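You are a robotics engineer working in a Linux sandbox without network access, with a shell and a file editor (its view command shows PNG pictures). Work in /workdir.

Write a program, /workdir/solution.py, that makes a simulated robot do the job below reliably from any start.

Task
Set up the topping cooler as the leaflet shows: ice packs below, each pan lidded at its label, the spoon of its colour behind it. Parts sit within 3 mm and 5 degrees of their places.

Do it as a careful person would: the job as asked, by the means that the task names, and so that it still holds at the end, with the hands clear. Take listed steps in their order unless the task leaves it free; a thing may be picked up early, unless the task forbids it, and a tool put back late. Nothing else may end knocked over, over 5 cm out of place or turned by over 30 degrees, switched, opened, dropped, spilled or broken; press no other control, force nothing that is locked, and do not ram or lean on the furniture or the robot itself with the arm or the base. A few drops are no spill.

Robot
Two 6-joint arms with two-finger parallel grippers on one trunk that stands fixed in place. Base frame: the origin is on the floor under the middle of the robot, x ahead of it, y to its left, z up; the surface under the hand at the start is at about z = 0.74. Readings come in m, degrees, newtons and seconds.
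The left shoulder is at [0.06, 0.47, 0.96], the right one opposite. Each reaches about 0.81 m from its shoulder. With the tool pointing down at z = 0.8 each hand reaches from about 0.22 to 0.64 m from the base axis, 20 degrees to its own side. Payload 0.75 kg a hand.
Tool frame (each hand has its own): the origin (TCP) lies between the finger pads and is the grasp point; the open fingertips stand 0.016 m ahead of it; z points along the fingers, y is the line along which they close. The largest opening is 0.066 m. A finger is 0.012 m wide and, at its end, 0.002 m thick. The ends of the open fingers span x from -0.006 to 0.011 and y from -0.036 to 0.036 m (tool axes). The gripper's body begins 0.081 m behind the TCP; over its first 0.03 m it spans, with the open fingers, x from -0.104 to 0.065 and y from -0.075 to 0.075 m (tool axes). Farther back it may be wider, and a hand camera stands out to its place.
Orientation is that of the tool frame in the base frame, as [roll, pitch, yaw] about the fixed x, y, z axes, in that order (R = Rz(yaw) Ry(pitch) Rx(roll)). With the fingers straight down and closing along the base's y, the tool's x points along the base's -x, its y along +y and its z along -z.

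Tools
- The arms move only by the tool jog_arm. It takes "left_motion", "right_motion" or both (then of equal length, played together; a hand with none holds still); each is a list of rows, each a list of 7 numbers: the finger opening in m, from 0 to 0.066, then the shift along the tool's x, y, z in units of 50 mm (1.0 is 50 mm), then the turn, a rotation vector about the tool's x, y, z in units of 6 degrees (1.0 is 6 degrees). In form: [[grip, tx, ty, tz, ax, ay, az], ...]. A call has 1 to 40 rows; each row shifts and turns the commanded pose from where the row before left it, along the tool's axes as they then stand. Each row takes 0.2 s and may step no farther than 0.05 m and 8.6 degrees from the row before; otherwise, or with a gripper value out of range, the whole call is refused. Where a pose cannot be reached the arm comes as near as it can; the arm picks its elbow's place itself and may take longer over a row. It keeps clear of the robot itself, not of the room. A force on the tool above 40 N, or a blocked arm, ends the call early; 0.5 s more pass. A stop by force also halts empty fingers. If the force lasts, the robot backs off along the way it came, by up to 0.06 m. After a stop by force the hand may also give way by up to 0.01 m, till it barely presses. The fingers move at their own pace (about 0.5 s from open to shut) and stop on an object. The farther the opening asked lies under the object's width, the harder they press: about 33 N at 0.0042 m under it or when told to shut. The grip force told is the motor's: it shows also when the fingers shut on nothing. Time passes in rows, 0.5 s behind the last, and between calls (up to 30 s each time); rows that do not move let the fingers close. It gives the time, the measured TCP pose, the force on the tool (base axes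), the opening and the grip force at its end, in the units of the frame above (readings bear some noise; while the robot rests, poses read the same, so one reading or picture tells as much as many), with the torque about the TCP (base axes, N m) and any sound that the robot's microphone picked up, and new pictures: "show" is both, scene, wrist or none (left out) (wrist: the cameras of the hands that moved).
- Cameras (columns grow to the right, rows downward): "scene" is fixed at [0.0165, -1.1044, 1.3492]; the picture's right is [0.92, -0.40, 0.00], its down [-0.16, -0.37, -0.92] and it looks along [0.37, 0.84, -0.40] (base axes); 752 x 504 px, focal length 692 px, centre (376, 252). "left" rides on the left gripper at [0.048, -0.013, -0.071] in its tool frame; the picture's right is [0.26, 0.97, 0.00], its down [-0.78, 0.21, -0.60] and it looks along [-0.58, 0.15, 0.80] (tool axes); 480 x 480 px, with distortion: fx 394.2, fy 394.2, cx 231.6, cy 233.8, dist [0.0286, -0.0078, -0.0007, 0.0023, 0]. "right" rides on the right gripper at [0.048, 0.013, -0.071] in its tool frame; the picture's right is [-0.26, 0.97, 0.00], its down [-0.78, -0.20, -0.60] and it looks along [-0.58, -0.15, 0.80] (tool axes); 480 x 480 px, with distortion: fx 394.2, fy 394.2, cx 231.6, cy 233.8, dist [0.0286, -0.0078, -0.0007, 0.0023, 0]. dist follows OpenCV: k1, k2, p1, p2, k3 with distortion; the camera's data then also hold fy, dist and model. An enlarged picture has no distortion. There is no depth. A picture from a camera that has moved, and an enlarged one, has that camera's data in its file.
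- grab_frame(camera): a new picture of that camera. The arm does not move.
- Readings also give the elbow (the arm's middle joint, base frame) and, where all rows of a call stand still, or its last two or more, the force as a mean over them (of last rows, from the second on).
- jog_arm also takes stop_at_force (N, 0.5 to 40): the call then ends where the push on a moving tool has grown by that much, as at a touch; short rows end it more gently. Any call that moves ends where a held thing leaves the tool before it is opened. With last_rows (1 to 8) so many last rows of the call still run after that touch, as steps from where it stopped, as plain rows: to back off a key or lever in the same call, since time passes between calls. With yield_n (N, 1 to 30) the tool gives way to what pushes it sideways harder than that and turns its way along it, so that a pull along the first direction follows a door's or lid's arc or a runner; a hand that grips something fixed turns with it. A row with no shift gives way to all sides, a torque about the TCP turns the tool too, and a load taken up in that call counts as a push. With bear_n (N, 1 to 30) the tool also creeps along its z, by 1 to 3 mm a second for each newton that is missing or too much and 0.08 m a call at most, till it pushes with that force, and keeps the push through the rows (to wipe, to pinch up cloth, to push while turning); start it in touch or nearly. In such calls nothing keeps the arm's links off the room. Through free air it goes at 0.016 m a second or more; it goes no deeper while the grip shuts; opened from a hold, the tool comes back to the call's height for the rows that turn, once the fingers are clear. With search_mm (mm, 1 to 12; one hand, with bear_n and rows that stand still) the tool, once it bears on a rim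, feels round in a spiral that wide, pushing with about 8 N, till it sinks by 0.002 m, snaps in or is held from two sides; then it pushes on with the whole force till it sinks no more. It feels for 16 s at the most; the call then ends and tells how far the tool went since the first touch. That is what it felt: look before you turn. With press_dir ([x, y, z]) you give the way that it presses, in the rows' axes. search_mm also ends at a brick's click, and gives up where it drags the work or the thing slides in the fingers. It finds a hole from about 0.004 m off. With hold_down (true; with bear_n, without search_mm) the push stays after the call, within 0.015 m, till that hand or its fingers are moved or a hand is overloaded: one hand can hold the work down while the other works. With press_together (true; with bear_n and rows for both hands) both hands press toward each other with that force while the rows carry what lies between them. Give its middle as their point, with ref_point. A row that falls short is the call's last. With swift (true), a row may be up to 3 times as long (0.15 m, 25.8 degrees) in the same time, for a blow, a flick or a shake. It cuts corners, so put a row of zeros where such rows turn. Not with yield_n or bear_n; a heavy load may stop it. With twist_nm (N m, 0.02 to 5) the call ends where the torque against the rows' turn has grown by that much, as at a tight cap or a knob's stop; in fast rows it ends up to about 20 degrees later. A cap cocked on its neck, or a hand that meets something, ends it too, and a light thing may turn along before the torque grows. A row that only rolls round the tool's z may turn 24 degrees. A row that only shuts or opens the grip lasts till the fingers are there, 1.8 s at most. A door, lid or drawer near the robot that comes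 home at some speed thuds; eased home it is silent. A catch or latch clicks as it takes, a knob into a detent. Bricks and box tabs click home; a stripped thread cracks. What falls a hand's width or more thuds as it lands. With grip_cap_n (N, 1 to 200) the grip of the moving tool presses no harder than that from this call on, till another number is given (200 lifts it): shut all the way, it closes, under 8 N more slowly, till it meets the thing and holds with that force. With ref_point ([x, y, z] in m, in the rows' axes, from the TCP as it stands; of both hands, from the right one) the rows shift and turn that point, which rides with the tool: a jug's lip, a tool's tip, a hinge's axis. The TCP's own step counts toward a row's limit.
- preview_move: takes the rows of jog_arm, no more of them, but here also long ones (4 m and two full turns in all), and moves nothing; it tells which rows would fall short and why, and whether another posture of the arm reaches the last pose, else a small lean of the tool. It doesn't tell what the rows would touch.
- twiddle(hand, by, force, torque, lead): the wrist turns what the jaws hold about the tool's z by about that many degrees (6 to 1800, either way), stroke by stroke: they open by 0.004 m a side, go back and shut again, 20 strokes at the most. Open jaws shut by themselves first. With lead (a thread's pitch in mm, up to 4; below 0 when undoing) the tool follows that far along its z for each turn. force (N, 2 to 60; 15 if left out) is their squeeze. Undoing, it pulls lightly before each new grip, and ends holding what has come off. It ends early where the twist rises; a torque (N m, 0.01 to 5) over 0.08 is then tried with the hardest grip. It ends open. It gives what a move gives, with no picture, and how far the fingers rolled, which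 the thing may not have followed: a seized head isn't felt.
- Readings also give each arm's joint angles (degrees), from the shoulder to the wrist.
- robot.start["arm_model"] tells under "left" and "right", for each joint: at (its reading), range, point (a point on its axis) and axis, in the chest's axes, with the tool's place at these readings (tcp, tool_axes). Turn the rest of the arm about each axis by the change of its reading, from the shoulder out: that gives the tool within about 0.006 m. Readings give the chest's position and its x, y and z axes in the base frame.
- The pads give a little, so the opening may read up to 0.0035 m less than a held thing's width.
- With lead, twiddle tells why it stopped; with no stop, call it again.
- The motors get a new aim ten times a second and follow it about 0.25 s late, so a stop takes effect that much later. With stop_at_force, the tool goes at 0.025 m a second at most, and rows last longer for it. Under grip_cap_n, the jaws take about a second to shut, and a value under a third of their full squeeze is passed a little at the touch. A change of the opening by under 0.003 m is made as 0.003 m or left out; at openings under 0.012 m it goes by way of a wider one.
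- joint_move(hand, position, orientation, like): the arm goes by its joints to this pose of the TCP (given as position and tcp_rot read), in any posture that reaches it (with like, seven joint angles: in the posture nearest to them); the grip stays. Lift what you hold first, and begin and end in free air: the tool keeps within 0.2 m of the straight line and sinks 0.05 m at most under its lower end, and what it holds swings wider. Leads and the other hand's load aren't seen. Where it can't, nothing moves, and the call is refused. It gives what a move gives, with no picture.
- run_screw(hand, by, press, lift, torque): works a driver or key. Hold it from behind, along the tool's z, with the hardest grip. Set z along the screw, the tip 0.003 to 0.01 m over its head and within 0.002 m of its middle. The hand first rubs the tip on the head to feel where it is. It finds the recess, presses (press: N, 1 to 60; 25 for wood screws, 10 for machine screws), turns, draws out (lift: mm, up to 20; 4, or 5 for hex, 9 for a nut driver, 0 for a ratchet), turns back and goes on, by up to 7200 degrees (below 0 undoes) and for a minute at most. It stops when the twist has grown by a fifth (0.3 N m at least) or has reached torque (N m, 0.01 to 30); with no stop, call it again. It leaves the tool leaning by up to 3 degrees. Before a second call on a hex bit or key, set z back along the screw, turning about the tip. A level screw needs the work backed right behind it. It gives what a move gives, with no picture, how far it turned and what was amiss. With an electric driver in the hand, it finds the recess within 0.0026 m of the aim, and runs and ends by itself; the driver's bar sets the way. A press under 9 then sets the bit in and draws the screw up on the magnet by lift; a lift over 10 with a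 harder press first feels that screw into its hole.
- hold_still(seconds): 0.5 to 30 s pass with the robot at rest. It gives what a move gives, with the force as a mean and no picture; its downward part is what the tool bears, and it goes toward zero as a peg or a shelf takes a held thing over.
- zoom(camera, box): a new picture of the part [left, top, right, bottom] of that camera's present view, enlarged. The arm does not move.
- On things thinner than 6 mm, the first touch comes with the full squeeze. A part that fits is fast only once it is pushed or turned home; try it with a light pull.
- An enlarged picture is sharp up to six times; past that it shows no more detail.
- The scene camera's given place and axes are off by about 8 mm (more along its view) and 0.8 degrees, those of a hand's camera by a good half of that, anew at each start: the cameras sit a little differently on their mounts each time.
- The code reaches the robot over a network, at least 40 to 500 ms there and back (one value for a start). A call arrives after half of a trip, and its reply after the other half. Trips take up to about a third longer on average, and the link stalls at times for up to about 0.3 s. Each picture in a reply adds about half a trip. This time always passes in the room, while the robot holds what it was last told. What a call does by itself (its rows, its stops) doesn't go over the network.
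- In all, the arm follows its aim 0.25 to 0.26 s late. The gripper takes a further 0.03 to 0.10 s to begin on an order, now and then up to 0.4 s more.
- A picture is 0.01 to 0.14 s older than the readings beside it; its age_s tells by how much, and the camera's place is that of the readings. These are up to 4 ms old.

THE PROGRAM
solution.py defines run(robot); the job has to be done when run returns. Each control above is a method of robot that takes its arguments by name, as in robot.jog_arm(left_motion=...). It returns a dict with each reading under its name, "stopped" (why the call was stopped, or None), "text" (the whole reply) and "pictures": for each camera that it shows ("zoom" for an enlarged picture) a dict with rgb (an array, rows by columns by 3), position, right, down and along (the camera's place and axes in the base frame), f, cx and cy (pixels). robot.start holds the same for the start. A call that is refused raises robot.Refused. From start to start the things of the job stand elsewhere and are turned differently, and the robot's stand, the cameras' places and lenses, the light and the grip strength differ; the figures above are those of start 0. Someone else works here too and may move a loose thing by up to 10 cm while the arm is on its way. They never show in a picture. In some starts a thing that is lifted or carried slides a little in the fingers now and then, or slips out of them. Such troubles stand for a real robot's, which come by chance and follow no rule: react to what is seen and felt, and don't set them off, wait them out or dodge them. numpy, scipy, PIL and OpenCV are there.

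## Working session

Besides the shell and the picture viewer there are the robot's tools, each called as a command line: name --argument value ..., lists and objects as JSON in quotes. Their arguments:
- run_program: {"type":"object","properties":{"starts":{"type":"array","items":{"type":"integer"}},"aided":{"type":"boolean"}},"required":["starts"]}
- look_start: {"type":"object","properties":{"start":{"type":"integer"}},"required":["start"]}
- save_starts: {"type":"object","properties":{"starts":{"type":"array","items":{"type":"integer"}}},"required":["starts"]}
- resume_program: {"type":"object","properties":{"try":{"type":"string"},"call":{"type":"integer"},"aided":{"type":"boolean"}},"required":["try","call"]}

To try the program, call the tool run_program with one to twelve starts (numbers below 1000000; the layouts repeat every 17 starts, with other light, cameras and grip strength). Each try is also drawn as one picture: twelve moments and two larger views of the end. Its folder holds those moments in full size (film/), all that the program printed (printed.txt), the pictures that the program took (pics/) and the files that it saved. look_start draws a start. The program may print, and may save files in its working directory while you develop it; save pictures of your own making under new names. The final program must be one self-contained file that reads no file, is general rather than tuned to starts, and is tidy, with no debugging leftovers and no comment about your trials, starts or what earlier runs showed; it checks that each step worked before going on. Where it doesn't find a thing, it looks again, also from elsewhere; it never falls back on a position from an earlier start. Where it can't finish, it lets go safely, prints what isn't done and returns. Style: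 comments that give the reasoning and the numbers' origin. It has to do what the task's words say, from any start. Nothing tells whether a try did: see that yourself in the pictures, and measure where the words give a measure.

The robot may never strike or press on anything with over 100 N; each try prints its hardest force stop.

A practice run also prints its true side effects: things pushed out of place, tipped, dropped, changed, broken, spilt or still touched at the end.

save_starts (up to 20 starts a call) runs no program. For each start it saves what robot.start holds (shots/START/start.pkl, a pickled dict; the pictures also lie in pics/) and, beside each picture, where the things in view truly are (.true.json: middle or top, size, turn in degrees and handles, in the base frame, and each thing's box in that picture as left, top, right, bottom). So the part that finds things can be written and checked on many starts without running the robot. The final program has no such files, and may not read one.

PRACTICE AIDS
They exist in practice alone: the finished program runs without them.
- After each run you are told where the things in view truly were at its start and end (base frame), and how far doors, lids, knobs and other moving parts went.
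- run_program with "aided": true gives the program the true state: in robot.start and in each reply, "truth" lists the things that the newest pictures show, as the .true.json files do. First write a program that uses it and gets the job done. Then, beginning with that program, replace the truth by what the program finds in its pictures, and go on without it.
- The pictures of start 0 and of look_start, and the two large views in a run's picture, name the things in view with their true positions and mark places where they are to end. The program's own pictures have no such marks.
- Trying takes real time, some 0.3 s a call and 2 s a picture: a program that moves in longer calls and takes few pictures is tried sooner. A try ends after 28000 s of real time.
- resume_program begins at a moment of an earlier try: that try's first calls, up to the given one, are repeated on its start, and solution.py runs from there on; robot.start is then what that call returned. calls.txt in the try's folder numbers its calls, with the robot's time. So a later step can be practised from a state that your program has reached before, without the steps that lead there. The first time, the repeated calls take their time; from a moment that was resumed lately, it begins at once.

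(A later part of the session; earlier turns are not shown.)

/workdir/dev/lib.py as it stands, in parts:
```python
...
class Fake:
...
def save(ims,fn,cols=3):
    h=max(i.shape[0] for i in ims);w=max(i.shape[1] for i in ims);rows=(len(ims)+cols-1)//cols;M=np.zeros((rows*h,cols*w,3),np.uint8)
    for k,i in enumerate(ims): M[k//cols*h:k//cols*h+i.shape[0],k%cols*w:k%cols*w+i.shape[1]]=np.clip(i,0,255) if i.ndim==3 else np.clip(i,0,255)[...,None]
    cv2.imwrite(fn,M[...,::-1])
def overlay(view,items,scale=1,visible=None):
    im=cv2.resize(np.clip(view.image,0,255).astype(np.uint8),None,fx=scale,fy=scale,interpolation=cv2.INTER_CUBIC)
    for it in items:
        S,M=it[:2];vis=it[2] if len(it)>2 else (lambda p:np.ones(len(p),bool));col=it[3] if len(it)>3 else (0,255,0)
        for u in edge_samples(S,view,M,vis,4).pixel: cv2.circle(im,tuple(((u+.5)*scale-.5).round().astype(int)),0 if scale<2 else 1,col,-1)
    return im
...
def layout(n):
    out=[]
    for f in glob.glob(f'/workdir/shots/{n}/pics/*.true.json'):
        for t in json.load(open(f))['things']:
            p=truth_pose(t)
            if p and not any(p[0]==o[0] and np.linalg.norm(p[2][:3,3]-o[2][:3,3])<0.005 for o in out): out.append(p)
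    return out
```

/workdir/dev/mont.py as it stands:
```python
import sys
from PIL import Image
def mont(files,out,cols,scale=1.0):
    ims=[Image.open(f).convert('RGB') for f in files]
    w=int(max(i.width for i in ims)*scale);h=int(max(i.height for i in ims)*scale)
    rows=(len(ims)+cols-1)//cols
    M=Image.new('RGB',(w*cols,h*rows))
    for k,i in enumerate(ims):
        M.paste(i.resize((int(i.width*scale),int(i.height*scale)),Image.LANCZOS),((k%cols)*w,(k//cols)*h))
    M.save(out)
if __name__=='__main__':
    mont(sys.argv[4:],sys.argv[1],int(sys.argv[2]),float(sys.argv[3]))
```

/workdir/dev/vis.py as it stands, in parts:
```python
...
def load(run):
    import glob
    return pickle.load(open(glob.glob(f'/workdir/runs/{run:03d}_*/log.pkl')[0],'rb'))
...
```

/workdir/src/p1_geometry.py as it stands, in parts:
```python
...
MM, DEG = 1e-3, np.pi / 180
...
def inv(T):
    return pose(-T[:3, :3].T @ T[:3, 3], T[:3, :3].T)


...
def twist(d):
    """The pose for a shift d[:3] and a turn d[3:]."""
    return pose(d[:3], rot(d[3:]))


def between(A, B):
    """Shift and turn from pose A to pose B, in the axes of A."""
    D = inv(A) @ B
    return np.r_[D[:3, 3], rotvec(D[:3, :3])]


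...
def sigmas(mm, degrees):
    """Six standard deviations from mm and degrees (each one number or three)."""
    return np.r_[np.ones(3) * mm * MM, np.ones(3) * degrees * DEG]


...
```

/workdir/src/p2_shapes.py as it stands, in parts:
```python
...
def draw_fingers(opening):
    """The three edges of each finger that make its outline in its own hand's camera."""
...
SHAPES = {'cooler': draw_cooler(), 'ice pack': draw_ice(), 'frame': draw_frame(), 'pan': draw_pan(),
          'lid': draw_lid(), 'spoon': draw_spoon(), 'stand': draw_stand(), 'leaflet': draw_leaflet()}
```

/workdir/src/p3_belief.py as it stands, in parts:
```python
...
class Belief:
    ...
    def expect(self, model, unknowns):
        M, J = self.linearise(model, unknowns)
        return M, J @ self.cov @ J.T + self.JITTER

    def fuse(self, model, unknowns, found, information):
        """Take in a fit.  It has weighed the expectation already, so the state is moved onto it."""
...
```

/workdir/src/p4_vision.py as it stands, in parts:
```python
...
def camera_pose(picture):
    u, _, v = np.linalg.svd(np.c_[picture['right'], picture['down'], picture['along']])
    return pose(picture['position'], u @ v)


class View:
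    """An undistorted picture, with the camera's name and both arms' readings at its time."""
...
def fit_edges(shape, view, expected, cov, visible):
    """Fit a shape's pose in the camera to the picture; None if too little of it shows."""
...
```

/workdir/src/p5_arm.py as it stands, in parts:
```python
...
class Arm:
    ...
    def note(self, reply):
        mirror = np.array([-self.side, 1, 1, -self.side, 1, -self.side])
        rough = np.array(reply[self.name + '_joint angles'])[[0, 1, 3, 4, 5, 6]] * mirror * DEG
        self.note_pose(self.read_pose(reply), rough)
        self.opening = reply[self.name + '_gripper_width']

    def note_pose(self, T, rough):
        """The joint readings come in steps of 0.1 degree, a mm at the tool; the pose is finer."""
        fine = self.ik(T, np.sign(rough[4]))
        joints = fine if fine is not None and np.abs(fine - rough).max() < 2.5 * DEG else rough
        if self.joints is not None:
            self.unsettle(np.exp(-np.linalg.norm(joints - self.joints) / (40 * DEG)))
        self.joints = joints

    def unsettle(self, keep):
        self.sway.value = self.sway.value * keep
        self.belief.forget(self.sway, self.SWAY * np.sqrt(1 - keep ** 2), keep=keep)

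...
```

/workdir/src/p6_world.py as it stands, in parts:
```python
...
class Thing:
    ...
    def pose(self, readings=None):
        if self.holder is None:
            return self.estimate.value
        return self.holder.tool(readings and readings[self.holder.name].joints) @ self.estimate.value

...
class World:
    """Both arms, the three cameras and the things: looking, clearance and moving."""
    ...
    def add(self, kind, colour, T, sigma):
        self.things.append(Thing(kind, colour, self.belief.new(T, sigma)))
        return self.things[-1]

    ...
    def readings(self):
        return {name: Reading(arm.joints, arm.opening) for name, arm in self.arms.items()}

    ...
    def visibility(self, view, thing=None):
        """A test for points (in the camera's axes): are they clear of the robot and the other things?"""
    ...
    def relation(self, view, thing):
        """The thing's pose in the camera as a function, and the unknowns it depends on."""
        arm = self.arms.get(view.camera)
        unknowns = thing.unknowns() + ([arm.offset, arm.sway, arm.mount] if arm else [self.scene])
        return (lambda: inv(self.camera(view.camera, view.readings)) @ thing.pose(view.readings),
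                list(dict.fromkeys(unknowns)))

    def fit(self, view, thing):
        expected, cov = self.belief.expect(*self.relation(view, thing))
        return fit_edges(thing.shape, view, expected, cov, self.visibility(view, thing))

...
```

run_program --starts '[0,3,12]' --aided true

```text
start 0: the program ran to its end; ended at 146 s after 56 calls; force stops 0; side effects: none; picture: runs/010_start0/film.png
truly, at the start (base frame, m): ice pack middle [0.413, 0.289, 0.75], turned -115.0 degrees; ice pack middle [0.524, 0.303, 0.75], turned -101.0 degrees; pan frame middle [0.727, 0.374, 0.746], turned -99.0 degrees; strawberry pan middle [0.412, -0.36, 0.77], turned -116.0 degrees; topping lid middle [0.616, -0.142, 0.753], turned -77.0 degrees; red topping spoon middle [0.543, 0.416, 0.81], turned -86.0 degrees; blueberry pan middle [0.478, -0.114, 0.77], turned -81.0 degrees; topping lid middle [0.631, -0.239, 0.753], turned -89.0 degrees; blue topping spoon middle [0.588, 0.419, 0.81], turned -86.0 degrees; chocolate chip pan middle [0.408, -0.22, 0.77], turned -97.0 degrees; topping lid middle [0.576, -0.335, 0.753], turned -87.0 degrees; brown topping spoon middle [0.498, 0.413, 0.81], turned -86.0 degrees; spoon drying stand middle [0.539, 0.416, 0.765], turned -86.0 degrees; topping cooler middle [0.544, 0.07, 0.776], turned -90.0 degrees
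truly, at the end (base frame, m): ice pack middle [0.413, 0.289, 0.75], turned -115.0 degrees; ice pack middle [0.524, 0.303, 0.75], turned -101.0 degrees; pan frame middle [0.727, 0.374, 0.746], turned -99.0 degrees; strawberry pan middle [0.412, -0.36, 0.77], turned -116.0 degrees; topping lid middle [0.616, -0.142, 0.753], turned -77.0 degrees; red topping spoon middle [0.543, 0.416, 0.81], turned -86.0 degrees; blueberry pan middle [0.478, -0.114, 0.77], turned -81.0 degrees; topping lid middle [0.631, -0.239, 0.753], turned -89.0 degrees; chocolate chip pan middle [0.408, -0.22, 0.77], turned -97.0 degrees; topping lid middle [0.576, -0.335, 0.753], turned -87.0 degrees; brown topping spoon middle [0.498, 0.413, 0.81], turned -86.0 degrees; spoon drying stand middle [0.539, 0.416, 0.765], turned -86.0 degrees; black waffle grid middle [0.52, -0.65, 0.749], turned -90.0 degrees

start 3: the program ran to its end; ended at 137 s after 56 calls; force stops 0; side effects: none; picture: runs/010_start3/film.png
truly, at the start (base frame, m): ice pack middle [0.485, 0.28, 0.75], turned -107.0 degrees; ice pack middle [0.606, 0.285, 0.75], turned -109.0 degrees; pan frame middle [0.778, 0.402, 0.746], turned 83.0 degrees; strawberry pan middle [0.487, -0.325, 0.77], turned -109.0 degrees; topping lid middle [0.665, -0.133, 0.753], turned -77.0 degrees; red topping spoon middle [0.509, 0.443, 0.81], turned -124.0 degrees; blueberry pan middle [0.528, -0.13, 0.77], turned -84.0 degrees; topping lid middle [0.69, -0.227, 0.753], turned -90.0 degrees; blue topping spoon middle [0.546, 0.418, 0.81], turned -124.0 degrees; chocolate chip pan middle [0.555, -0.227, 0.77], turned -96.0 degrees; topping lid middle [0.764, -0.345, 0.753], turned -95.0 degrees; brown topping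 spoon middle [0.472, 0.469, 0.81], turned -124.0 degrees; topping cooler middle [0.594, 0.07, 0.776], turned -90.0 degrees
truly, at the end (base frame, m): ice pack middle [0.485, 0.28, 0.75], turned -107.0 degrees; ice pack middle [0.606, 0.285, 0.75], turned -109.0 degrees; pan frame middle [0.778, 0.402, 0.746], turned 83.0 degrees; strawberry pan middle [0.487, -0.325, 0.77], turned -109.0 degrees; topping lid middle [0.665, -0.133, 0.753], turned -77.0 degrees; blueberry pan middle [0.528, -0.13, 0.77], turned -84.0 degrees; topping lid middle [0.69, -0.227, 0.753], turned -90.0 degrees; chocolate chip pan middle [0.555, -0.227, 0.77], turned -96.0 degrees; topping lid middle [0.764, -0.345, 0.753], turned -95.0 degrees; brown topping spoon middle [0.472, 0.469, 0.81], turned -124.0 degrees; spoon drying stand middle [0.506, 0.446, 0.765], turned -124.0 degrees

start 12: the program ran to its end; ended at 150 s after 54 calls; force stops 0; side effects: none; picture: runs/010_start12/film.png
truly, at the start (base frame, m): ice pack middle [0.388, 0.263, 0.75], turned -68.0 degrees; ice pack middle [0.498, 0.347, 0.75], turned -76.0 degrees; pan frame middle [0.764, 0.446, 0.746], turned 76.0 degrees; strawberry pan middle [0.424, -0.28, 0.77], turned -115.0 degrees; topping lid middle [0.618, -0.069, 0.753], turned 88.0 degrees; red topping spoon middle [0.453, 0.514, 0.81], turned -69.0 degrees; blueberry pan middle [0.402, -0.082, 0.77], turned -111.0 degrees; topping lid middle [0.633, -0.159, 0.753], turned -100.0 degrees; blue topping spoon middle [0.495, 0.53, 0.81], turned -69.0 degrees; chocolate chip pan middle [0.495, -0.177, 0.77], turned -90.0 degrees; topping lid middle [0.746, -0.284, 0.753], turned -120.0 degrees; brown topping spoon middle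 [0.411, 0.498, 0.81], turned -69.0 degrees; topping cooler middle [0.544, 0.12, 0.776], turned -90.0 degrees
truly, at the end (base frame, m): ice pack middle [0.388, 0.263, 0.75], turned -68.0 degrees; ice pack middle [0.498, 0.347, 0.75], turned -76.0 degrees; pan frame middle [0.764, 0.446, 0.746], turned 76.0 degrees; strawberry pan middle [0.424, -0.28, 0.77], turned -115.0 degrees; topping lid middle [0.618, -0.069, 0.753], turned 88.0 degrees; red topping spoon middle [0.453, 0.514, 0.81], turned -69.0 degrees; blueberry pan middle [0.402, -0.082, 0.77], turned -111.0 degrees; topping lid middle [0.633, -0.159, 0.753], turned -100.0 degrees; blue topping spoon middle [0.495, 0.53, 0.81], turned -69.0 degrees; chocolate chip pan middle [0.495, -0.177, 0.77], turned -90.0 degrees; topping lid middle [0.746, -0.284, 0.753], turned -120.0 degrees; brown topping spoon middle [0.411, 0.498, 0.81], turned -69.0 degrees; spoon drying stand middle [0.449, 0.513, 0.765], turned -69.0 degrees; black waffle grid middle [0.52, -0.6, 0.749], turned -90.0 degrees
```

```bash
cd /workdir && cat runs/010_start0/log.txt; ls runs/010_start0/pics | grep png | tr '\n' ' '; python dev/mont.py dev/m1.png 4 0.8 $(ls runs/010_start0/pics/*.png | grep -v scene| sed -n 1,12p)
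```

```text
left [-0.22   0.03  -0.123  0.245  0.099 -0.372] [-0.154  0.021 -0.086  0.098  0.04  -0.186]
left [ 0.308 -0.204  0.177 -0.332  0.126  0.46 ] [ 0.062 -0.122  0.038 -0.035  0.09   0.044]
left [-0.042  0.044 -0.072  0.173 -0.123  0.083] [ 0.032 -0.091 -0.013  0.034  0.041  0.086]
left [-0.104  0.048  0.197 -0.187  0.037 -0.163] [-0.04  -0.058  0.125 -0.04   0.056  0.004]
right [-0.153  0.309 -0.231 -0.011  0.222 -0.154] [-0.107  0.216 -0.161 -0.004  0.089 -0.077]
right [ 0.254 -0.328  0.305  0.022 -0.077  0.156] [ 0.071 -0.013  0.052  0.005  0.058  0.001]
right [-0.265  0.207 -0.396  0.07   0.165 -0.141] [-0.115  0.131 -0.225  0.033  0.124 -0.069]
right [-0.005 -0.058  0.164  0.199 -0.053 -0.205] [-0.118  0.091 -0.11   0.112  0.103 -0.172]
46
left [-55.335  19.75   80.109  10.343  68.913 -43.115] [ 0.507  0.008  0.246 -0.179 -0.286  0.607] [ 0.151 -0.103  0.26  -0.065 -0.04   0.139]
left [-48.086  42.596  32.735   0.    104.669 -33.086] [-0.276 -0.095  0.075  0.056 -0.064 -0.262] [-0.042 -0.169  0.313 -0.042 -0.066  0.008]
left [-21.088  26.237  69.869 -14.254  78.736  71.077] [-0.006 -0.072  0.084 -0.009  0.012  0.096] [-0.046 -0.22   0.372 -0.046 -0.061  0.056]
left [-68.637  47.983  43.069  59.601  96.942  84.742] [ 0.254  0.728 -1.279  0.442  0.448  0.095] [ 0.132  0.29  -0.524  0.131  0.118  0.103]
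left [-55.58    5.443 112.794  77.074  35.31   82.526] [-0.285 -0.438  0.808  0.119  0.103 -0.199] [-0.068 -0.017  0.042  0.179  0.16   0.004]
left [-18.575  10.105 106.391 -74.604  36.464 -85.094] [ 0.012 -0.064  0.164 -0.452  0.067  0.175] [-0.06  -0.062  0.157 -0.002  0.186  0.091]
left [ -33.507   40.316   51.37   -14.662   61.785 -149.601] [ 0.052  0.217 -0.354 -0.065  0.06  -0.128] [-0.023  0.09  -0.091 -0.028  0.21   0.027]
15
right [53.201 30.629 62.396 -2.223 72.134  8.608] [-0.34   0.248 -0.511 -0.144  0.283  0.19 ] [ 0.064  0.138 -0.347 -0.007  0.109  0.277]
right [ 34.84   44.626  37.654  12.266  89.039 -54.432] [-0.073  0.172 -0.221  0.069  0.144 -0.062] [ 0.013  0.258 -0.502  0.021  0.166  0.246]
right [ 70.559  40.704  56.458 -60.6    69.614 -93.495] [-0.306 -0.009  1.089 -0.538 -0.595  0.107] [-0.201  0.252  0.26  -0.195 -0.072  0.3  ]
right [  56.71    18.727   93.568  -66.515   25.113 -101.513] [ 0.101 -0.308  0.007 -0.036 -0.077  0.068] [-0.13   0.036  0.266 -0.209 -0.102  0.333]
right [  52.315   40.6     58.292  -24.197   40.923 -145.062] [ 0.084 -0.044 -0.179 -0.018  0.017  0.013] [-0.072  0.005  0.14  -0.216 -0.096  0.34 ]
right [ 35.865  21.087  89.87   62.511  23.527 106.948] [ 0.201  0.094 -0.048 -0.015 -0.149 -0.502] [ 0.069  0.071  0.107 -0.222 -0.156  0.089]
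right [ 37.426  52.101  36.874  31.021  56.791 133.223] [-0.169 -0.123  0.318  1.011 -0.206 -0.753] [-0.049 -0.015  0.329  0.182 -0.238 -0.288]
000_left.png 000_right.png 000_scene.png 006_scene.png 008_left.png 011_left.png 013_left.png 016_left.png 020_right.png 022_right.png 025_right.png 027_right.png 031_left.png 034_left.png 037_left.png 039_left.png 042_left.png 049_left.png 052_left.png 057_right.png 059_right.png 062_right.png 064_right.png 067_right.png 071_right.png 073_right.png 
```

View /workdir/dev/m1.png

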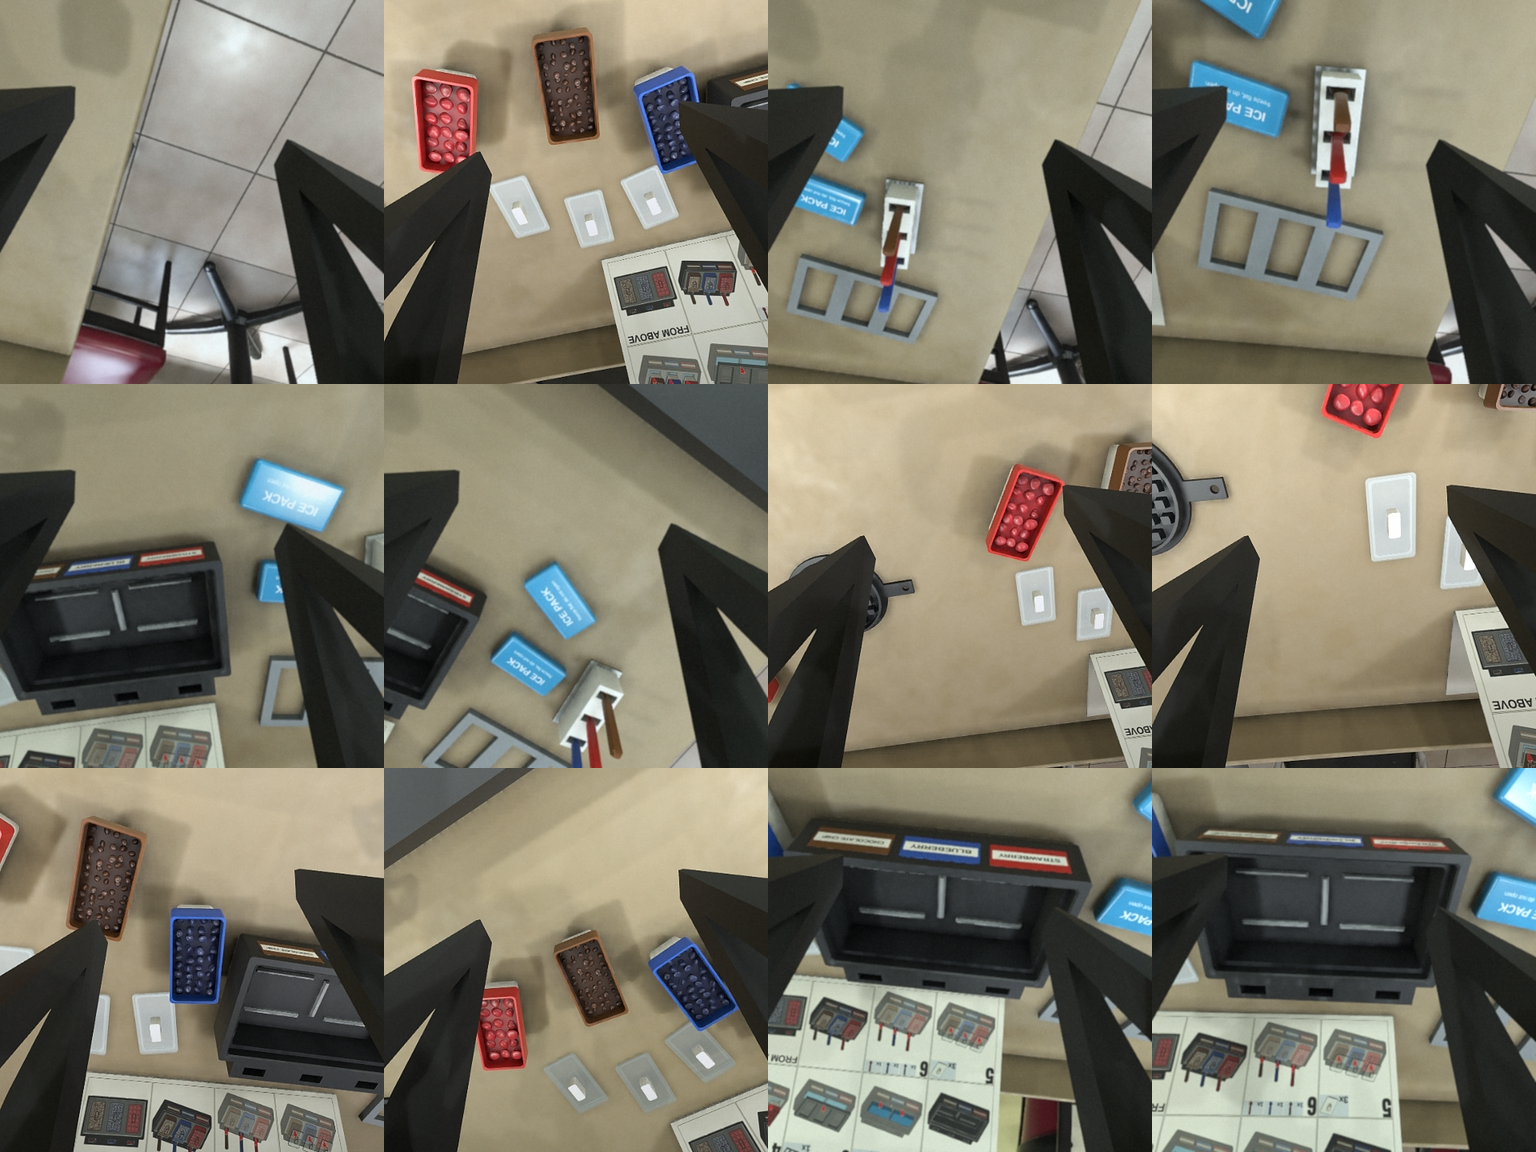

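```bash
cd /workdir && cat >> dev/lib.py <<'E'
def calls(run,start):
    f=glob.glob(f'/workdir/runs/{run:03d}_start{start}/calls.pkl')[0]
    st,cs=pickle.load(open(f,'rb'))
    for name,kw,r in cs:
        if r:
            for p in r['pictures'].values(): p['rgb']=cv2.imdecode(p['rgb'],-1)
    return st,cs
def replay(run,start):
    st,cs=calls(run,start);W=World(Fake(st));views=[]
    for k,(name,kw,r) in enumerate(cs):
        if not r: continue
        if 'left_position' in r:
            for a in W.arms.values(): a.note(r)
        for c,p in r['pictures'].items():
            c=kw.get('camera',c)
            if c in W.arms: a=W.arms[c];a.note_pose(camera_pose(p)@inv(a.given_mount),a.joints)
            v=View(p,c,W.readings());v.truth=r.get('truth');v.call=k+1;views.append(v)
    return W,views
E
cat > dev/t9.py <<'E'
from lib import *
import copy
ims=[]
for s in (0,3,12):
    W,views=replay(10,s)
    for name,arm in W.arms.items():
        vs=[v for v in views if v.camera==name]
        m=copy.copy(vs[0]);m.image=np.mean([v.image for v in vs[:4]],0)
        S=draw_fingers(vs[0].readings[name].opening);model=lambda:inv(arm.mount.value)
        M,cov=W.belief.expect(model,[arm.mount])
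        f=fit_edges(S,m,M,cov,lambda p:np.ones(len(p),bool))
        W.belief.fuse(model,[arm.mount],f.pose,f.information)
        d=between(arm.given_mount,arm.mount.value);print(s,name,f.support,f.count,d[:3]/MM,d[3:]/DEG,np.sqrt(np.diag(W.belief.expect(model,[arm.mount])[1]))/sigmas(1,1))
        ims.append(overlay(m,[(S,f.pose),(S,M,lambda p:np.ones(len(p),bool),(255,0,0))]))
save(ims,'m1.png',3)
E
cd dev; python t9.py
```

```text
0 left 0.9029051359830553 84 [ 1.737  3.963 -1.184] [-0.214 -0.054  0.045] [0.198 0.207 0.289 0.274 0.34  0.209]
0 right 0.9352726797888098 82 [-2.564  2.082 -8.29 ] [-0.109 -0.155  0.241] [0.203 0.205 0.301 0.268 0.335 0.225]
3 left 0.890756515290108 85 [ 2.223 -2.044 -3.427] [ 0.169  0.051 -0.118] [0.202 0.211 0.288 0.284 0.348 0.236]
3 right 0.8949431102131692 90 [-1.326 -0.237  1.059] [-0.059  0.096  0.062] [0.198 0.207 0.272 0.269 0.342 0.22 ]
12 left 0.9130514120137386 83 [-1.068  1.831 -7.244] [0.046 0.015 0.069] [0.206 0.205 0.312 0.273 0.334 0.222]
12 right 0.9061249950352145 88 [ 2.383 -2.944 -2.739] [0.317 0.002 0.012] [0.208 0.205 0.295 0.27  0.345 0.237]
```

View /workdir/dev/m1.png

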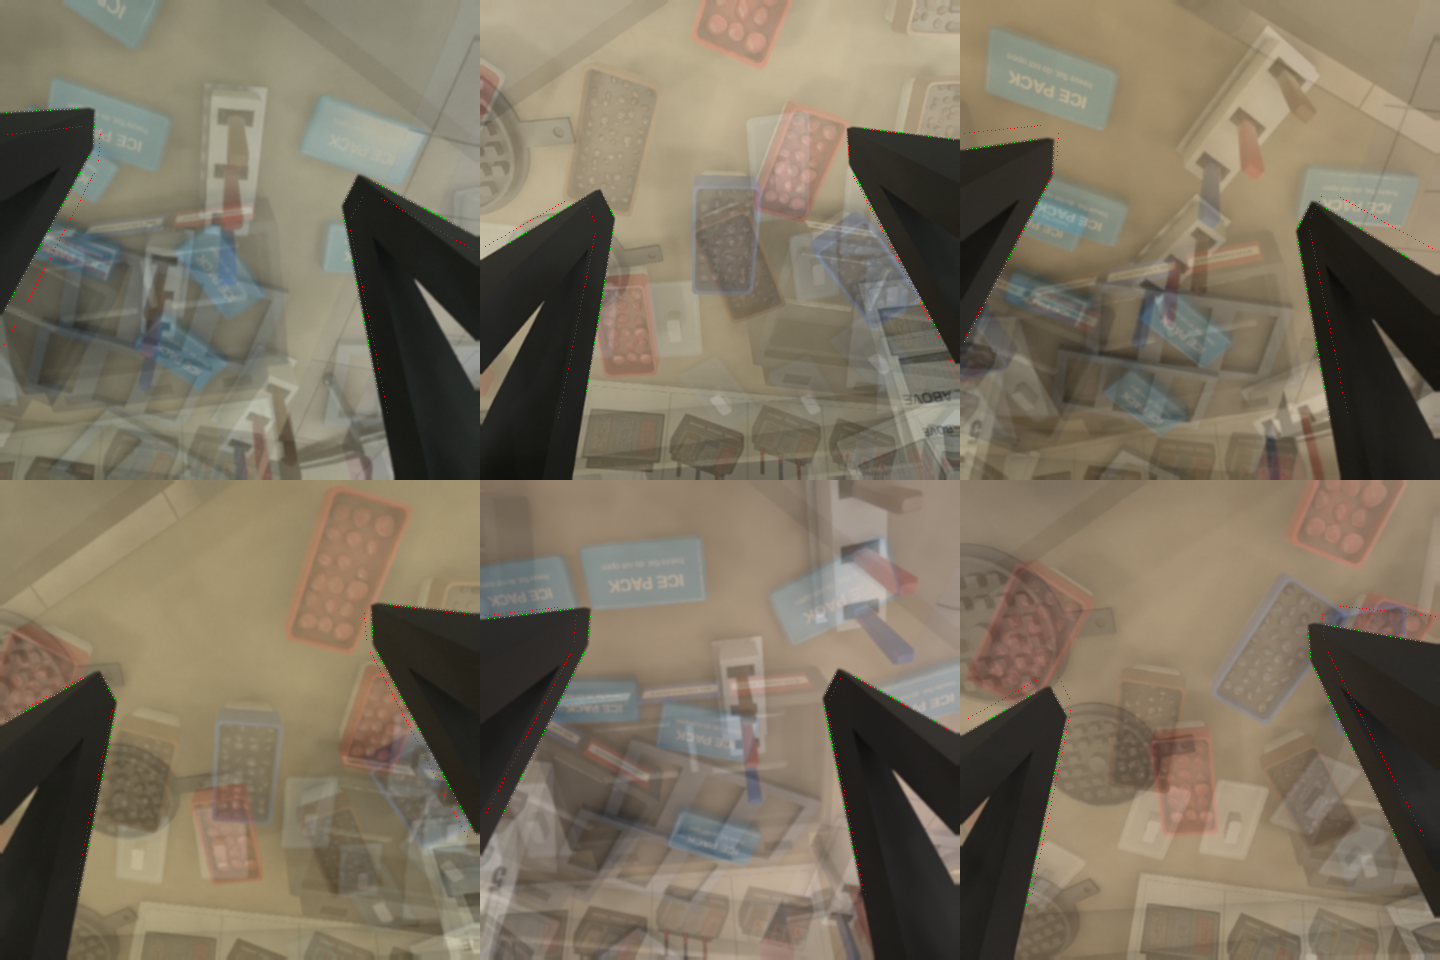

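```bash
cd /workdir && cat >> dev/lib.py <<'E'
import copy
SUPPORT=globals().get('SUPPORT') or {k:0.25 for k in SHAPES}
def fingers(W,views):
    for name,arm in W.arms.items():
        vs=[v for v in views if v.camera==name]
        m=copy.copy(vs[0]);m.image=np.mean([v.image for v in vs[:4]],0)
        S=draw_fingers(vs[0].readings[name].opening);model=lambda:inv(arm.mount.value)
        M,cov=W.belief.expect(model,[arm.mount])
        f=fit_edges(S,m,M,cov,lambda p:np.ones(len(p),bool))
        W.belief.fuse(model,[arm.mount],f.pose,f.information)
E
cat > dev/t10.py <<'E'
from lib import *
for s in (0,3,12):
    W,views=replay(10,s);fingers(W,views);ims=[]
    T=[T for k,c,T in layout(s) if k=='cooler'][0]
    c=W.add('cooler',None,T@twist([.01,-.008,0,0,0,.03]),sigmas(np.array([20,20,.5]),np.array([.02,.02,4])))
    for p in range(2):
      for v in views[::-1]:
        if v.camera=='scene' and p==0: continue
        for a in W.arms.values(): a.unsettle(0)
        t=time.time();M,cov=W.belief.expect(*W.relation(v,c));f=W.fit(v,c);t=time.time()-t
        if f is None: continue
        d=between(M,f.pose);print(s,v.camera,v.call,f'{f.support:.2f} {f.count} t={t:.2f}',d[:3]/MM,d[3:]/DEG)
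        if f.support>.25 and f.count>40: W.belief.fuse(*W.relation(v,c),f.pose,f.information)
        if p==0: ims.append(overlay(v,[(c.shape,f.pose,W.visibility(v,c))]))
      d=between(T,c.pose());print('cooler err',d[:3]/MM,d[3:]/DEG)
      sd=np.sqrt(np.diag(W.belief.cov))
      for a in W.arms.values(): d=between(a.given_mount,a.mount.value);print(a.offset.value/DEG,sd[a.offset.index]/DEG,d/sigmas(1,1))
    save(ims,f'm{s}.png',5)
E
cd dev; python t10.py
```

```text
0 right 55 0.58 494 t=0.27 [-17.325  -5.116 -13.823] [-3.299  1.086 -0.299]
0 right 53 0.60 350 t=0.07 [-2.415  0.643 -0.369] [0.125 0.276 0.288]
0 right 50 0.62 455 t=0.07 [ 0.505 -0.304  0.963] [ 0.009 -0.056 -0.248]
0 right 48 0.66 341 t=0.05 [-1.003  1.638  0.232] [0.151 0.074 0.005]
0 right 46 0.69 490 t=0.06 [-0.524  1.518  0.577] [ 0.194 -0.083 -0.013]
0 right 44 0.71 356 t=0.11 [1.242 1.882 1.296] [ 0.022 -0.107  0.107]
0 right 42 0.71 497 t=0.26 [2.005 1.31  1.232] [ 0.054 -0.284 -0.05 ]
0 left 39 0.66 367 t=0.36 [11.713 -4.221 -3.485] [ 1.897 -4.063 -3.408]
0 left 37 0.51 371 t=0.08 [ 2.718 -0.224  0.787] [-0.006 -0.162  0.22 ]
0 left 33 0.57 427 t=0.06 [-0.863  1.25  -1.852] [ 0.321  0.137 -0.129]
0 left 31 0.53 494 t=0.12 [ 0.141 -0.717  0.12 ] [ 0.089  0.03  -0.222]
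0 left 29 0.54 402 t=0.15 [ 2.305 -0.875  0.899] [-0.046 -0.246  0.152]
0 left 27 0.54 504 t=0.07 [0.878 1.757 0.139] [ 0.256 -0.086  0.   ]
0 left 25 0.70 484 t=0.07 [ 0.525  1.616 -0.055] [ 0.324 -0.058  0.103]
0 right 20 0.68 285 t=0.05 [1.714 0.928 0.866] [ 0.036 -0.182  0.042]
0 left 13 0.74 115 t=0.03 [-0.591 -0.674 -0.124] [-0.054  0.063 -0.021]
0 left 11 0.58 441 t=0.10 [ 0.39  -0.135 -0.222] [ 0.055 -0.018 -0.027]
cooler err [1.978 6.502 0.848] [0.001 0.001 0.834]
[ 1.751 -0.351 -0.102 -2.351  2.083 -2.862] [0.064 0.123 0.151 0.069 0.077 0.178] [ 1.542  3.9   -1.106 -0.141  0.063  0.061]
[-0.239 -0.294  0.016  2.935 -2.506 -1.504] [0.059 0.125 0.158 0.083 0.075 0.193] [-2.653  1.573 -8.158 -0.224 -0.176  0.222]
0 right 55 0.59 498 t=0.12 [ 0.679 -0.133  0.25 ] [ 0.006 -0.14   0.098]
0 right 53 0.60 350 t=0.06 [-0.779 -0.561 -0.885] [-0.023  0.121 -0.018]
0 right 50 0.63 490 t=0.08 [ 0.06  -1.261 -0.062] [-0.099  0.069 -0.178]
0 right 48 0.66 342 t=0.06 [-0.242 -0.694 -0.71 ] [-0.007  0.099 -0.176]
0 right 46 0.69 491 t=0.09 [-0.619  0.043 -0.366] [ 0.049  0.044 -0.104]
0 right 44 0.71 357 t=0.07 [0.929 1.85  1.23 ] [ 0.118 -0.165  0.085]
0 right 42 0.71 497 t=0.08 [1.227 0.878 0.723] [ 0.045 -0.177 -0.023]
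0 left 39 0.66 367 t=0.06 [-0.421  0.576  0.076] [0.066 0.056 0.118]
0 left 37 0.51 372 t=0.06 [0.975 0.109 0.426] [-0.028 -0.051  0.145]
0 left 33 0.56 427 t=0.07 [-0.221  0.864 -0.913] [0.14  0.052 0.032]
0 left 31 0.53 497 t=0.10 [-0.597  0.02  -0.381] [ 0.086  0.101 -0.084]
0 left 29 0.55 402 t=0.07 [ 1.487 -0.968  0.781] [-0.065 -0.171  0.066]
0 left 27 0.55 507 t=0.07 [0.509 0.821 0.243] [ 0.108 -0.053 -0.016]
0 left 25 0.71 486 t=0.07 [ 0.307  1.237 -0.015] [ 0.198 -0.037  0.07 ]
0 right 20 0.68 286 t=0.11 [1.106 0.803 0.638] [ 0.034 -0.125  0.033]
0 left 13 0.74 115 t=0.07 [-0.578 -0.537 -0.121] [-0.043  0.057 -0.018]
0 left 11 0.59 443 t=0.14 [ 0.248 -0.14  -0.15 ] [ 0.032 -0.01  -0.021]
0 scene 5 0.73 136 t=0.06 [-12.698   7.889   8.791] [ 0.722  0.461 -0.182]
cooler err [1.976 6.487 1.242] [ 0.005 -0.005  0.829]
[ 1.753 -0.412 -0.071 -2.351  2.078 -2.851] [0.047 0.094 0.11  0.05  0.055 0.156] [ 1.561  3.826 -1.101 -0.139  0.06   0.062]
[-0.242 -0.364  0.068  2.941 -2.512 -1.49 ] [0.043 0.097 0.117 0.06  0.054 0.167] [-2.76   1.385 -8.114 -0.228 -0.169  0.203]
3 right 55 0.57 406 t=0.48 [-7.218  4.13  -1.802] [-1.103 -0.57  -1.316]
3 right 53 0.49 442 t=0.28 [ 1.005  3.111 -0.322] [ 0.307 -0.17   0.026]
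3 right 50 0.55 384 t=0.26 [-0.436  0.142  0.184] [-0.12  -0.035  0.006]
3 right 48 0.50 456 t=0.33 [-0.142 -0.416  0.283] [-0.13  -0.092 -0.015]
3 right 46 0.53 525 t=0.32 [-0.324 -0.145  0.325] [-0.103 -0.016  0.015]
3 right 44 0.58 386 t=0.28 [-0.74  -0.215 -0.985] [-0.21   0.039  0.104]
3 right 42 0.65 482 t=0.31 [-0.765  0.405 -0.327] [-0.028  0.186  0.047]
3 left 39 0.57 308 t=0.19 [-20.46    4.438  -8.004] [ 1.695  4.275 -0.829]
3 left 37 0.56 514 t=0.17 [-1.132  0.656  0.497] [ 0.122 -0.052 -0.095]
3 left 35 0.59 338 t=0.07 [-0.598 -0.349  0.131] [-0.023  0.132  0.02 ]
3 left 31 0.52 467 t=0.08 [-0.482 -2.019  0.822] [-0.153 -0.025 -0.15 ]
3 left 29 0.59 350 t=0.07 [0.317 0.179 0.731] [ 0.02  -0.017  0.014]
3 left 27 0.57 382 t=0.13 [-0.001 -0.024 -0.17 ] [ 0.082  0.054 -0.033]
3 left 25 0.68 491 t=0.10 [ 0.748 -0.112  0.346] [ 0.01  -0.077  0.037]
3 right 20 0.65 276 t=0.06 [-1.109  0.664 -0.667] [0.003 0.135 0.082]
3 left 13 0.77 175 t=0.05 [1.277 1.137 0.301] [ 0.106 -0.105  0.065]
3 left 11 0.68 429 t=0.08 [ 0.516 -0.273  0.04 ] [-0.004 -0.012  0.005]
cooler err [ 5.543 -5.193  0.825] [-0.003  0.015 -0.496]
[ 0.074  0.013 -0.335 -1.472 -2.003  3.477] [0.064 0.124 0.147 0.071 0.071 0.185] [ 2.45  -1.819 -3.308  0.419 -0.053 -0.099]
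[-0.934  0.051 -0.235  0.742  0.649  0.562] [0.061 0.132 0.17  0.081 0.077 0.191] [-1.299 -0.225  1.235  0.055  0.043  0.034]
3 right 55 0.56 406 t=0.09 [ 0.046 -0.591 -0.228] [-0.05   0.009 -0.007]
3 right 53 0.48 441 t=0.08 [ 0.345 -0.711 -0.885] [-0.057  0.004 -0.05 ]
3 right 50 0.57 353 t=0.07 [-0.086  0.494  0.431] [ 0.045 -0.003 -0.011]
3 right 48 0.51 457 t=0.08 [-0.11   0.297  0.33 ] [ 0.042 -0.016 -0.021]
3 right 46 0.53 525 t=0.09 [-0.529  0.301  0.245] [ 0.037  0.029 -0.021]
3 right 44 0.58 386 t=0.06 [-0.062 -0.009 -0.458] [-0.068 -0.032  0.079]
3 right 42 0.65 483 t=0.07 [-0.199  0.23   0.013] [ 0.015  0.061 -0.001]
3 left 39 0.57 308 t=0.14 [ 0.066 -0.077  0.074] [-0.048 -0.012 -0.007]
3 left 37 0.56 515 t=0.09 [-0.311  0.26  -0.182] [ 0.041  0.019 -0.046]
3 left 35 0.59 338 t=0.04 [-0.437 -0.282 -0.042] [-0.037  0.069  0.004]
3 left 31 0.51 467 t=0.06 [-0.233 -0.453  0.149] [-0.056  0.015  0.007]
3 left 29 0.59 350 t=0.05 [-0.201  0.118  0.263] [0.005 0.034 0.016]
3 left 27 0.57 382 t=0.06 [-0.202 -0.155 -0.099] [ 0.021  0.024 -0.049]
3 left 25 0.68 491 t=0.07 [ 0.318 -0.137  0.159] [-0.011 -0.033  0.026]
3 right 20 0.65 276 t=0.06 [-0.889  0.47  -0.55 ] [-0.     0.101  0.069]
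3 left 13 0.77 175 t=0.05 [0.881 0.965 0.129] [ 0.088 -0.07   0.057]
3 left 11 0.68 429 t=0.05 [ 0.367 -0.211 -0.012] [-0.006 -0.006  0.007]
3 scene 5 0.64 215 t=0.03 [-3.471 14.165  4.231] [0.574 0.643 0.2  ]
cooler err [ 5.41  -5.305  1.131] [-0.004  0.022 -0.508]
[ 0.067 -0.041 -0.301 -1.478 -2.006  3.487] [0.047 0.097 0.109 0.051 0.051 0.165] [ 2.452 -1.891 -3.248  0.424 -0.051 -0.1  ]
[-0.943 -0.016 -0.188  0.762  0.659  0.555] [0.045 0.101 0.126 0.058 0.056 0.165] [-1.289 -0.362  1.319  0.027  0.025  0.033]
12 right 53 0.57 366 t=0.54 [-16.234   6.204  -7.56 ] [-1.892 -0.275  0.173]
12 right 51 0.54 413 t=0.38 [ 0.488 -0.009 -1.078] [-0.046 -0.024 -0.051]
12 right 48 0.66 473 t=0.52 [-3.523  1.944 -0.223] [0.136 0.321 0.309]
12 right 46 0.63 332 t=0.37 [-0.472  1.132  0.628] [ 0.113  0.048 -0.028]
12 right 44 0.58 487 t=0.50 [-0.716  0.75   0.256] [0.08  0.044 0.002]
12 right 42 0.64 394 t=0.53 [-0.102  0.438  0.067] [0.041 0.075 0.212]
12 right 40 0.68 473 t=0.35 [0.677 0.275 0.351] [ 0.043 -0.032  0.056]
12 left 37 0.76 340 t=0.34 [ 3.303 15.634 -3.729] [ 5.233 -0.542 -3.825]
12 left 35 0.58 402 t=0.16 [8.321 0.375 3.607] [-0.098 -1.634  0.6  ]
12 left 33 0.71 327 t=0.11 [ 0.139 -0.335 -0.117] [0.18  0.063 0.099]
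12 left 31 0.64 338 t=0.21 [ 3.524  3.342 -0.962] [ 0.454 -0.477  0.359]
12 left 29 0.60 347 t=0.06 [ 0.86   1.202 -0.081] [ 0.1   -0.034  0.213]
12 left 27 0.50 398 t=0.07 [ 1.071  0.869 -0.27 ] [ 0.049 -0.106  0.082]
12 left 25 0.72 480 t=0.08 [1.296 0.047 0.669] [ 0.16  -0.132  0.085]
12 right 20 0.75 113 t=0.04 [-0.485  0.447  0.038] [0.037 0.044 0.041]
12 left 13 0.67 216 t=0.10 [1.152 0.219 0.224] [ 0.027 -0.081 -0.   ]
12 left 11 0.59 511 t=0.24 [ 0.804 -0.438 -0.016] [-0.004 -0.045 -0.025]
12 left 9 0.53 46 t=0.04 [ 0.935 -0.953  0.816] [-0.108 -0.088  0.031]
cooler err [ 5.787 -1.388  0.782] [ 0.007  0.008 -0.21 ]
[ 0.583 -0.007 -0.447 -1.945 -1.129 -3.839] [0.071 0.122 0.143 0.07  0.073 0.187] [-1.359  2.03  -7.054  0.332  0.253  0.161]
[-0.827 -0.379  0.437  1.488 -1.211  0.087] [0.059 0.137 0.178 0.086 0.079 0.203] [ 3.147 -2.569 -2.62   0.657 -0.421 -0.064]
12 right 53 0.57 366 t=0.16 [-0.46  -0.28  -0.292] [-0.033  0.035  0.042]
12 right 51 0.54 413 t=0.21 [-0.33  -0.421 -0.45 ] [-0.021  0.03   0.03 ]
12 right 48 0.66 475 t=0.21 [-0.229  0.262  0.043] [ 0.013  0.05  -0.018]
12 right 46 0.63 333 t=0.07 [-0.15   0.172  0.11 ] [ 0.035  0.038 -0.059]
12 right 44 0.58 487 t=0.08 [-0.405  0.384  0.039] [ 0.044  0.035 -0.012]
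12 right 42 0.64 394 t=0.11 [0.454 0.402 0.353] [ 0.015 -0.099  0.078]
12 right 40 0.67 472 t=0.24 [0.712 0.165 0.347] [ 0.01  -0.072  0.016]
12 left 37 0.76 339 t=0.18 [-0.396  1.279 -0.203] [0.118 0.079 0.098]
12 left 35 0.58 405 t=0.07 [-0.486 -0.044 -0.453] [ 0.014  0.058 -0.014]
12 left 33 0.71 327 t=0.06 [-0.277 -0.79   0.482] [-0.03   0.026 -0.009]
12 left 31 0.64 338 t=0.05 [ 0.179  0.934 -0.367] [ 0.114 -0.021  0.035]
12 left 29 0.60 349 t=0.06 [0.184 0.067 0.174] [-0.023  0.021  0.084]
12 left 27 0.51 398 t=0.06 [ 0.609  0.273 -0.002] [-0.003 -0.053  0.053]
12 left 25 0.73 480 t=0.08 [0.626 0.034 0.348] [ 0.066 -0.066  0.052]
12 right 20 0.75 113 t=0.04 [-0.636  0.326 -0.13 ] [0.021 0.058 0.043]
12 left 13 0.68 219 t=0.04 [0.757 0.374 0.058] [ 0.039 -0.05   0.01 ]
12 left 11 0.59 511 t=0.09 [ 0.581 -0.18  -0.053] [ 0.013 -0.031 -0.017]
12 left 9 0.53 46 t=0.03 [ 0.805 -0.722  0.634] [-0.083 -0.077  0.028]
12 scene 5 0.79 172 t=0.06 [ 2.088 18.792 18.194] [ 1.024 -0.433  0.27 ]
cooler err [ 5.705 -1.426  1.108] [ 0.013  0.009 -0.196]
[ 0.578 -0.075 -0.404 -1.949 -1.138 -3.87 ] [0.052 0.094 0.105 0.05  0.052 0.165] [-1.25   1.915 -7.001  0.335  0.241  0.181]
[-0.827 -0.435  0.482  1.495 -1.216  0.061] [0.043 0.106 0.133 0.062 0.057 0.176] [ 3.208 -2.636 -2.592  0.661 -0.446 -0.063]
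```

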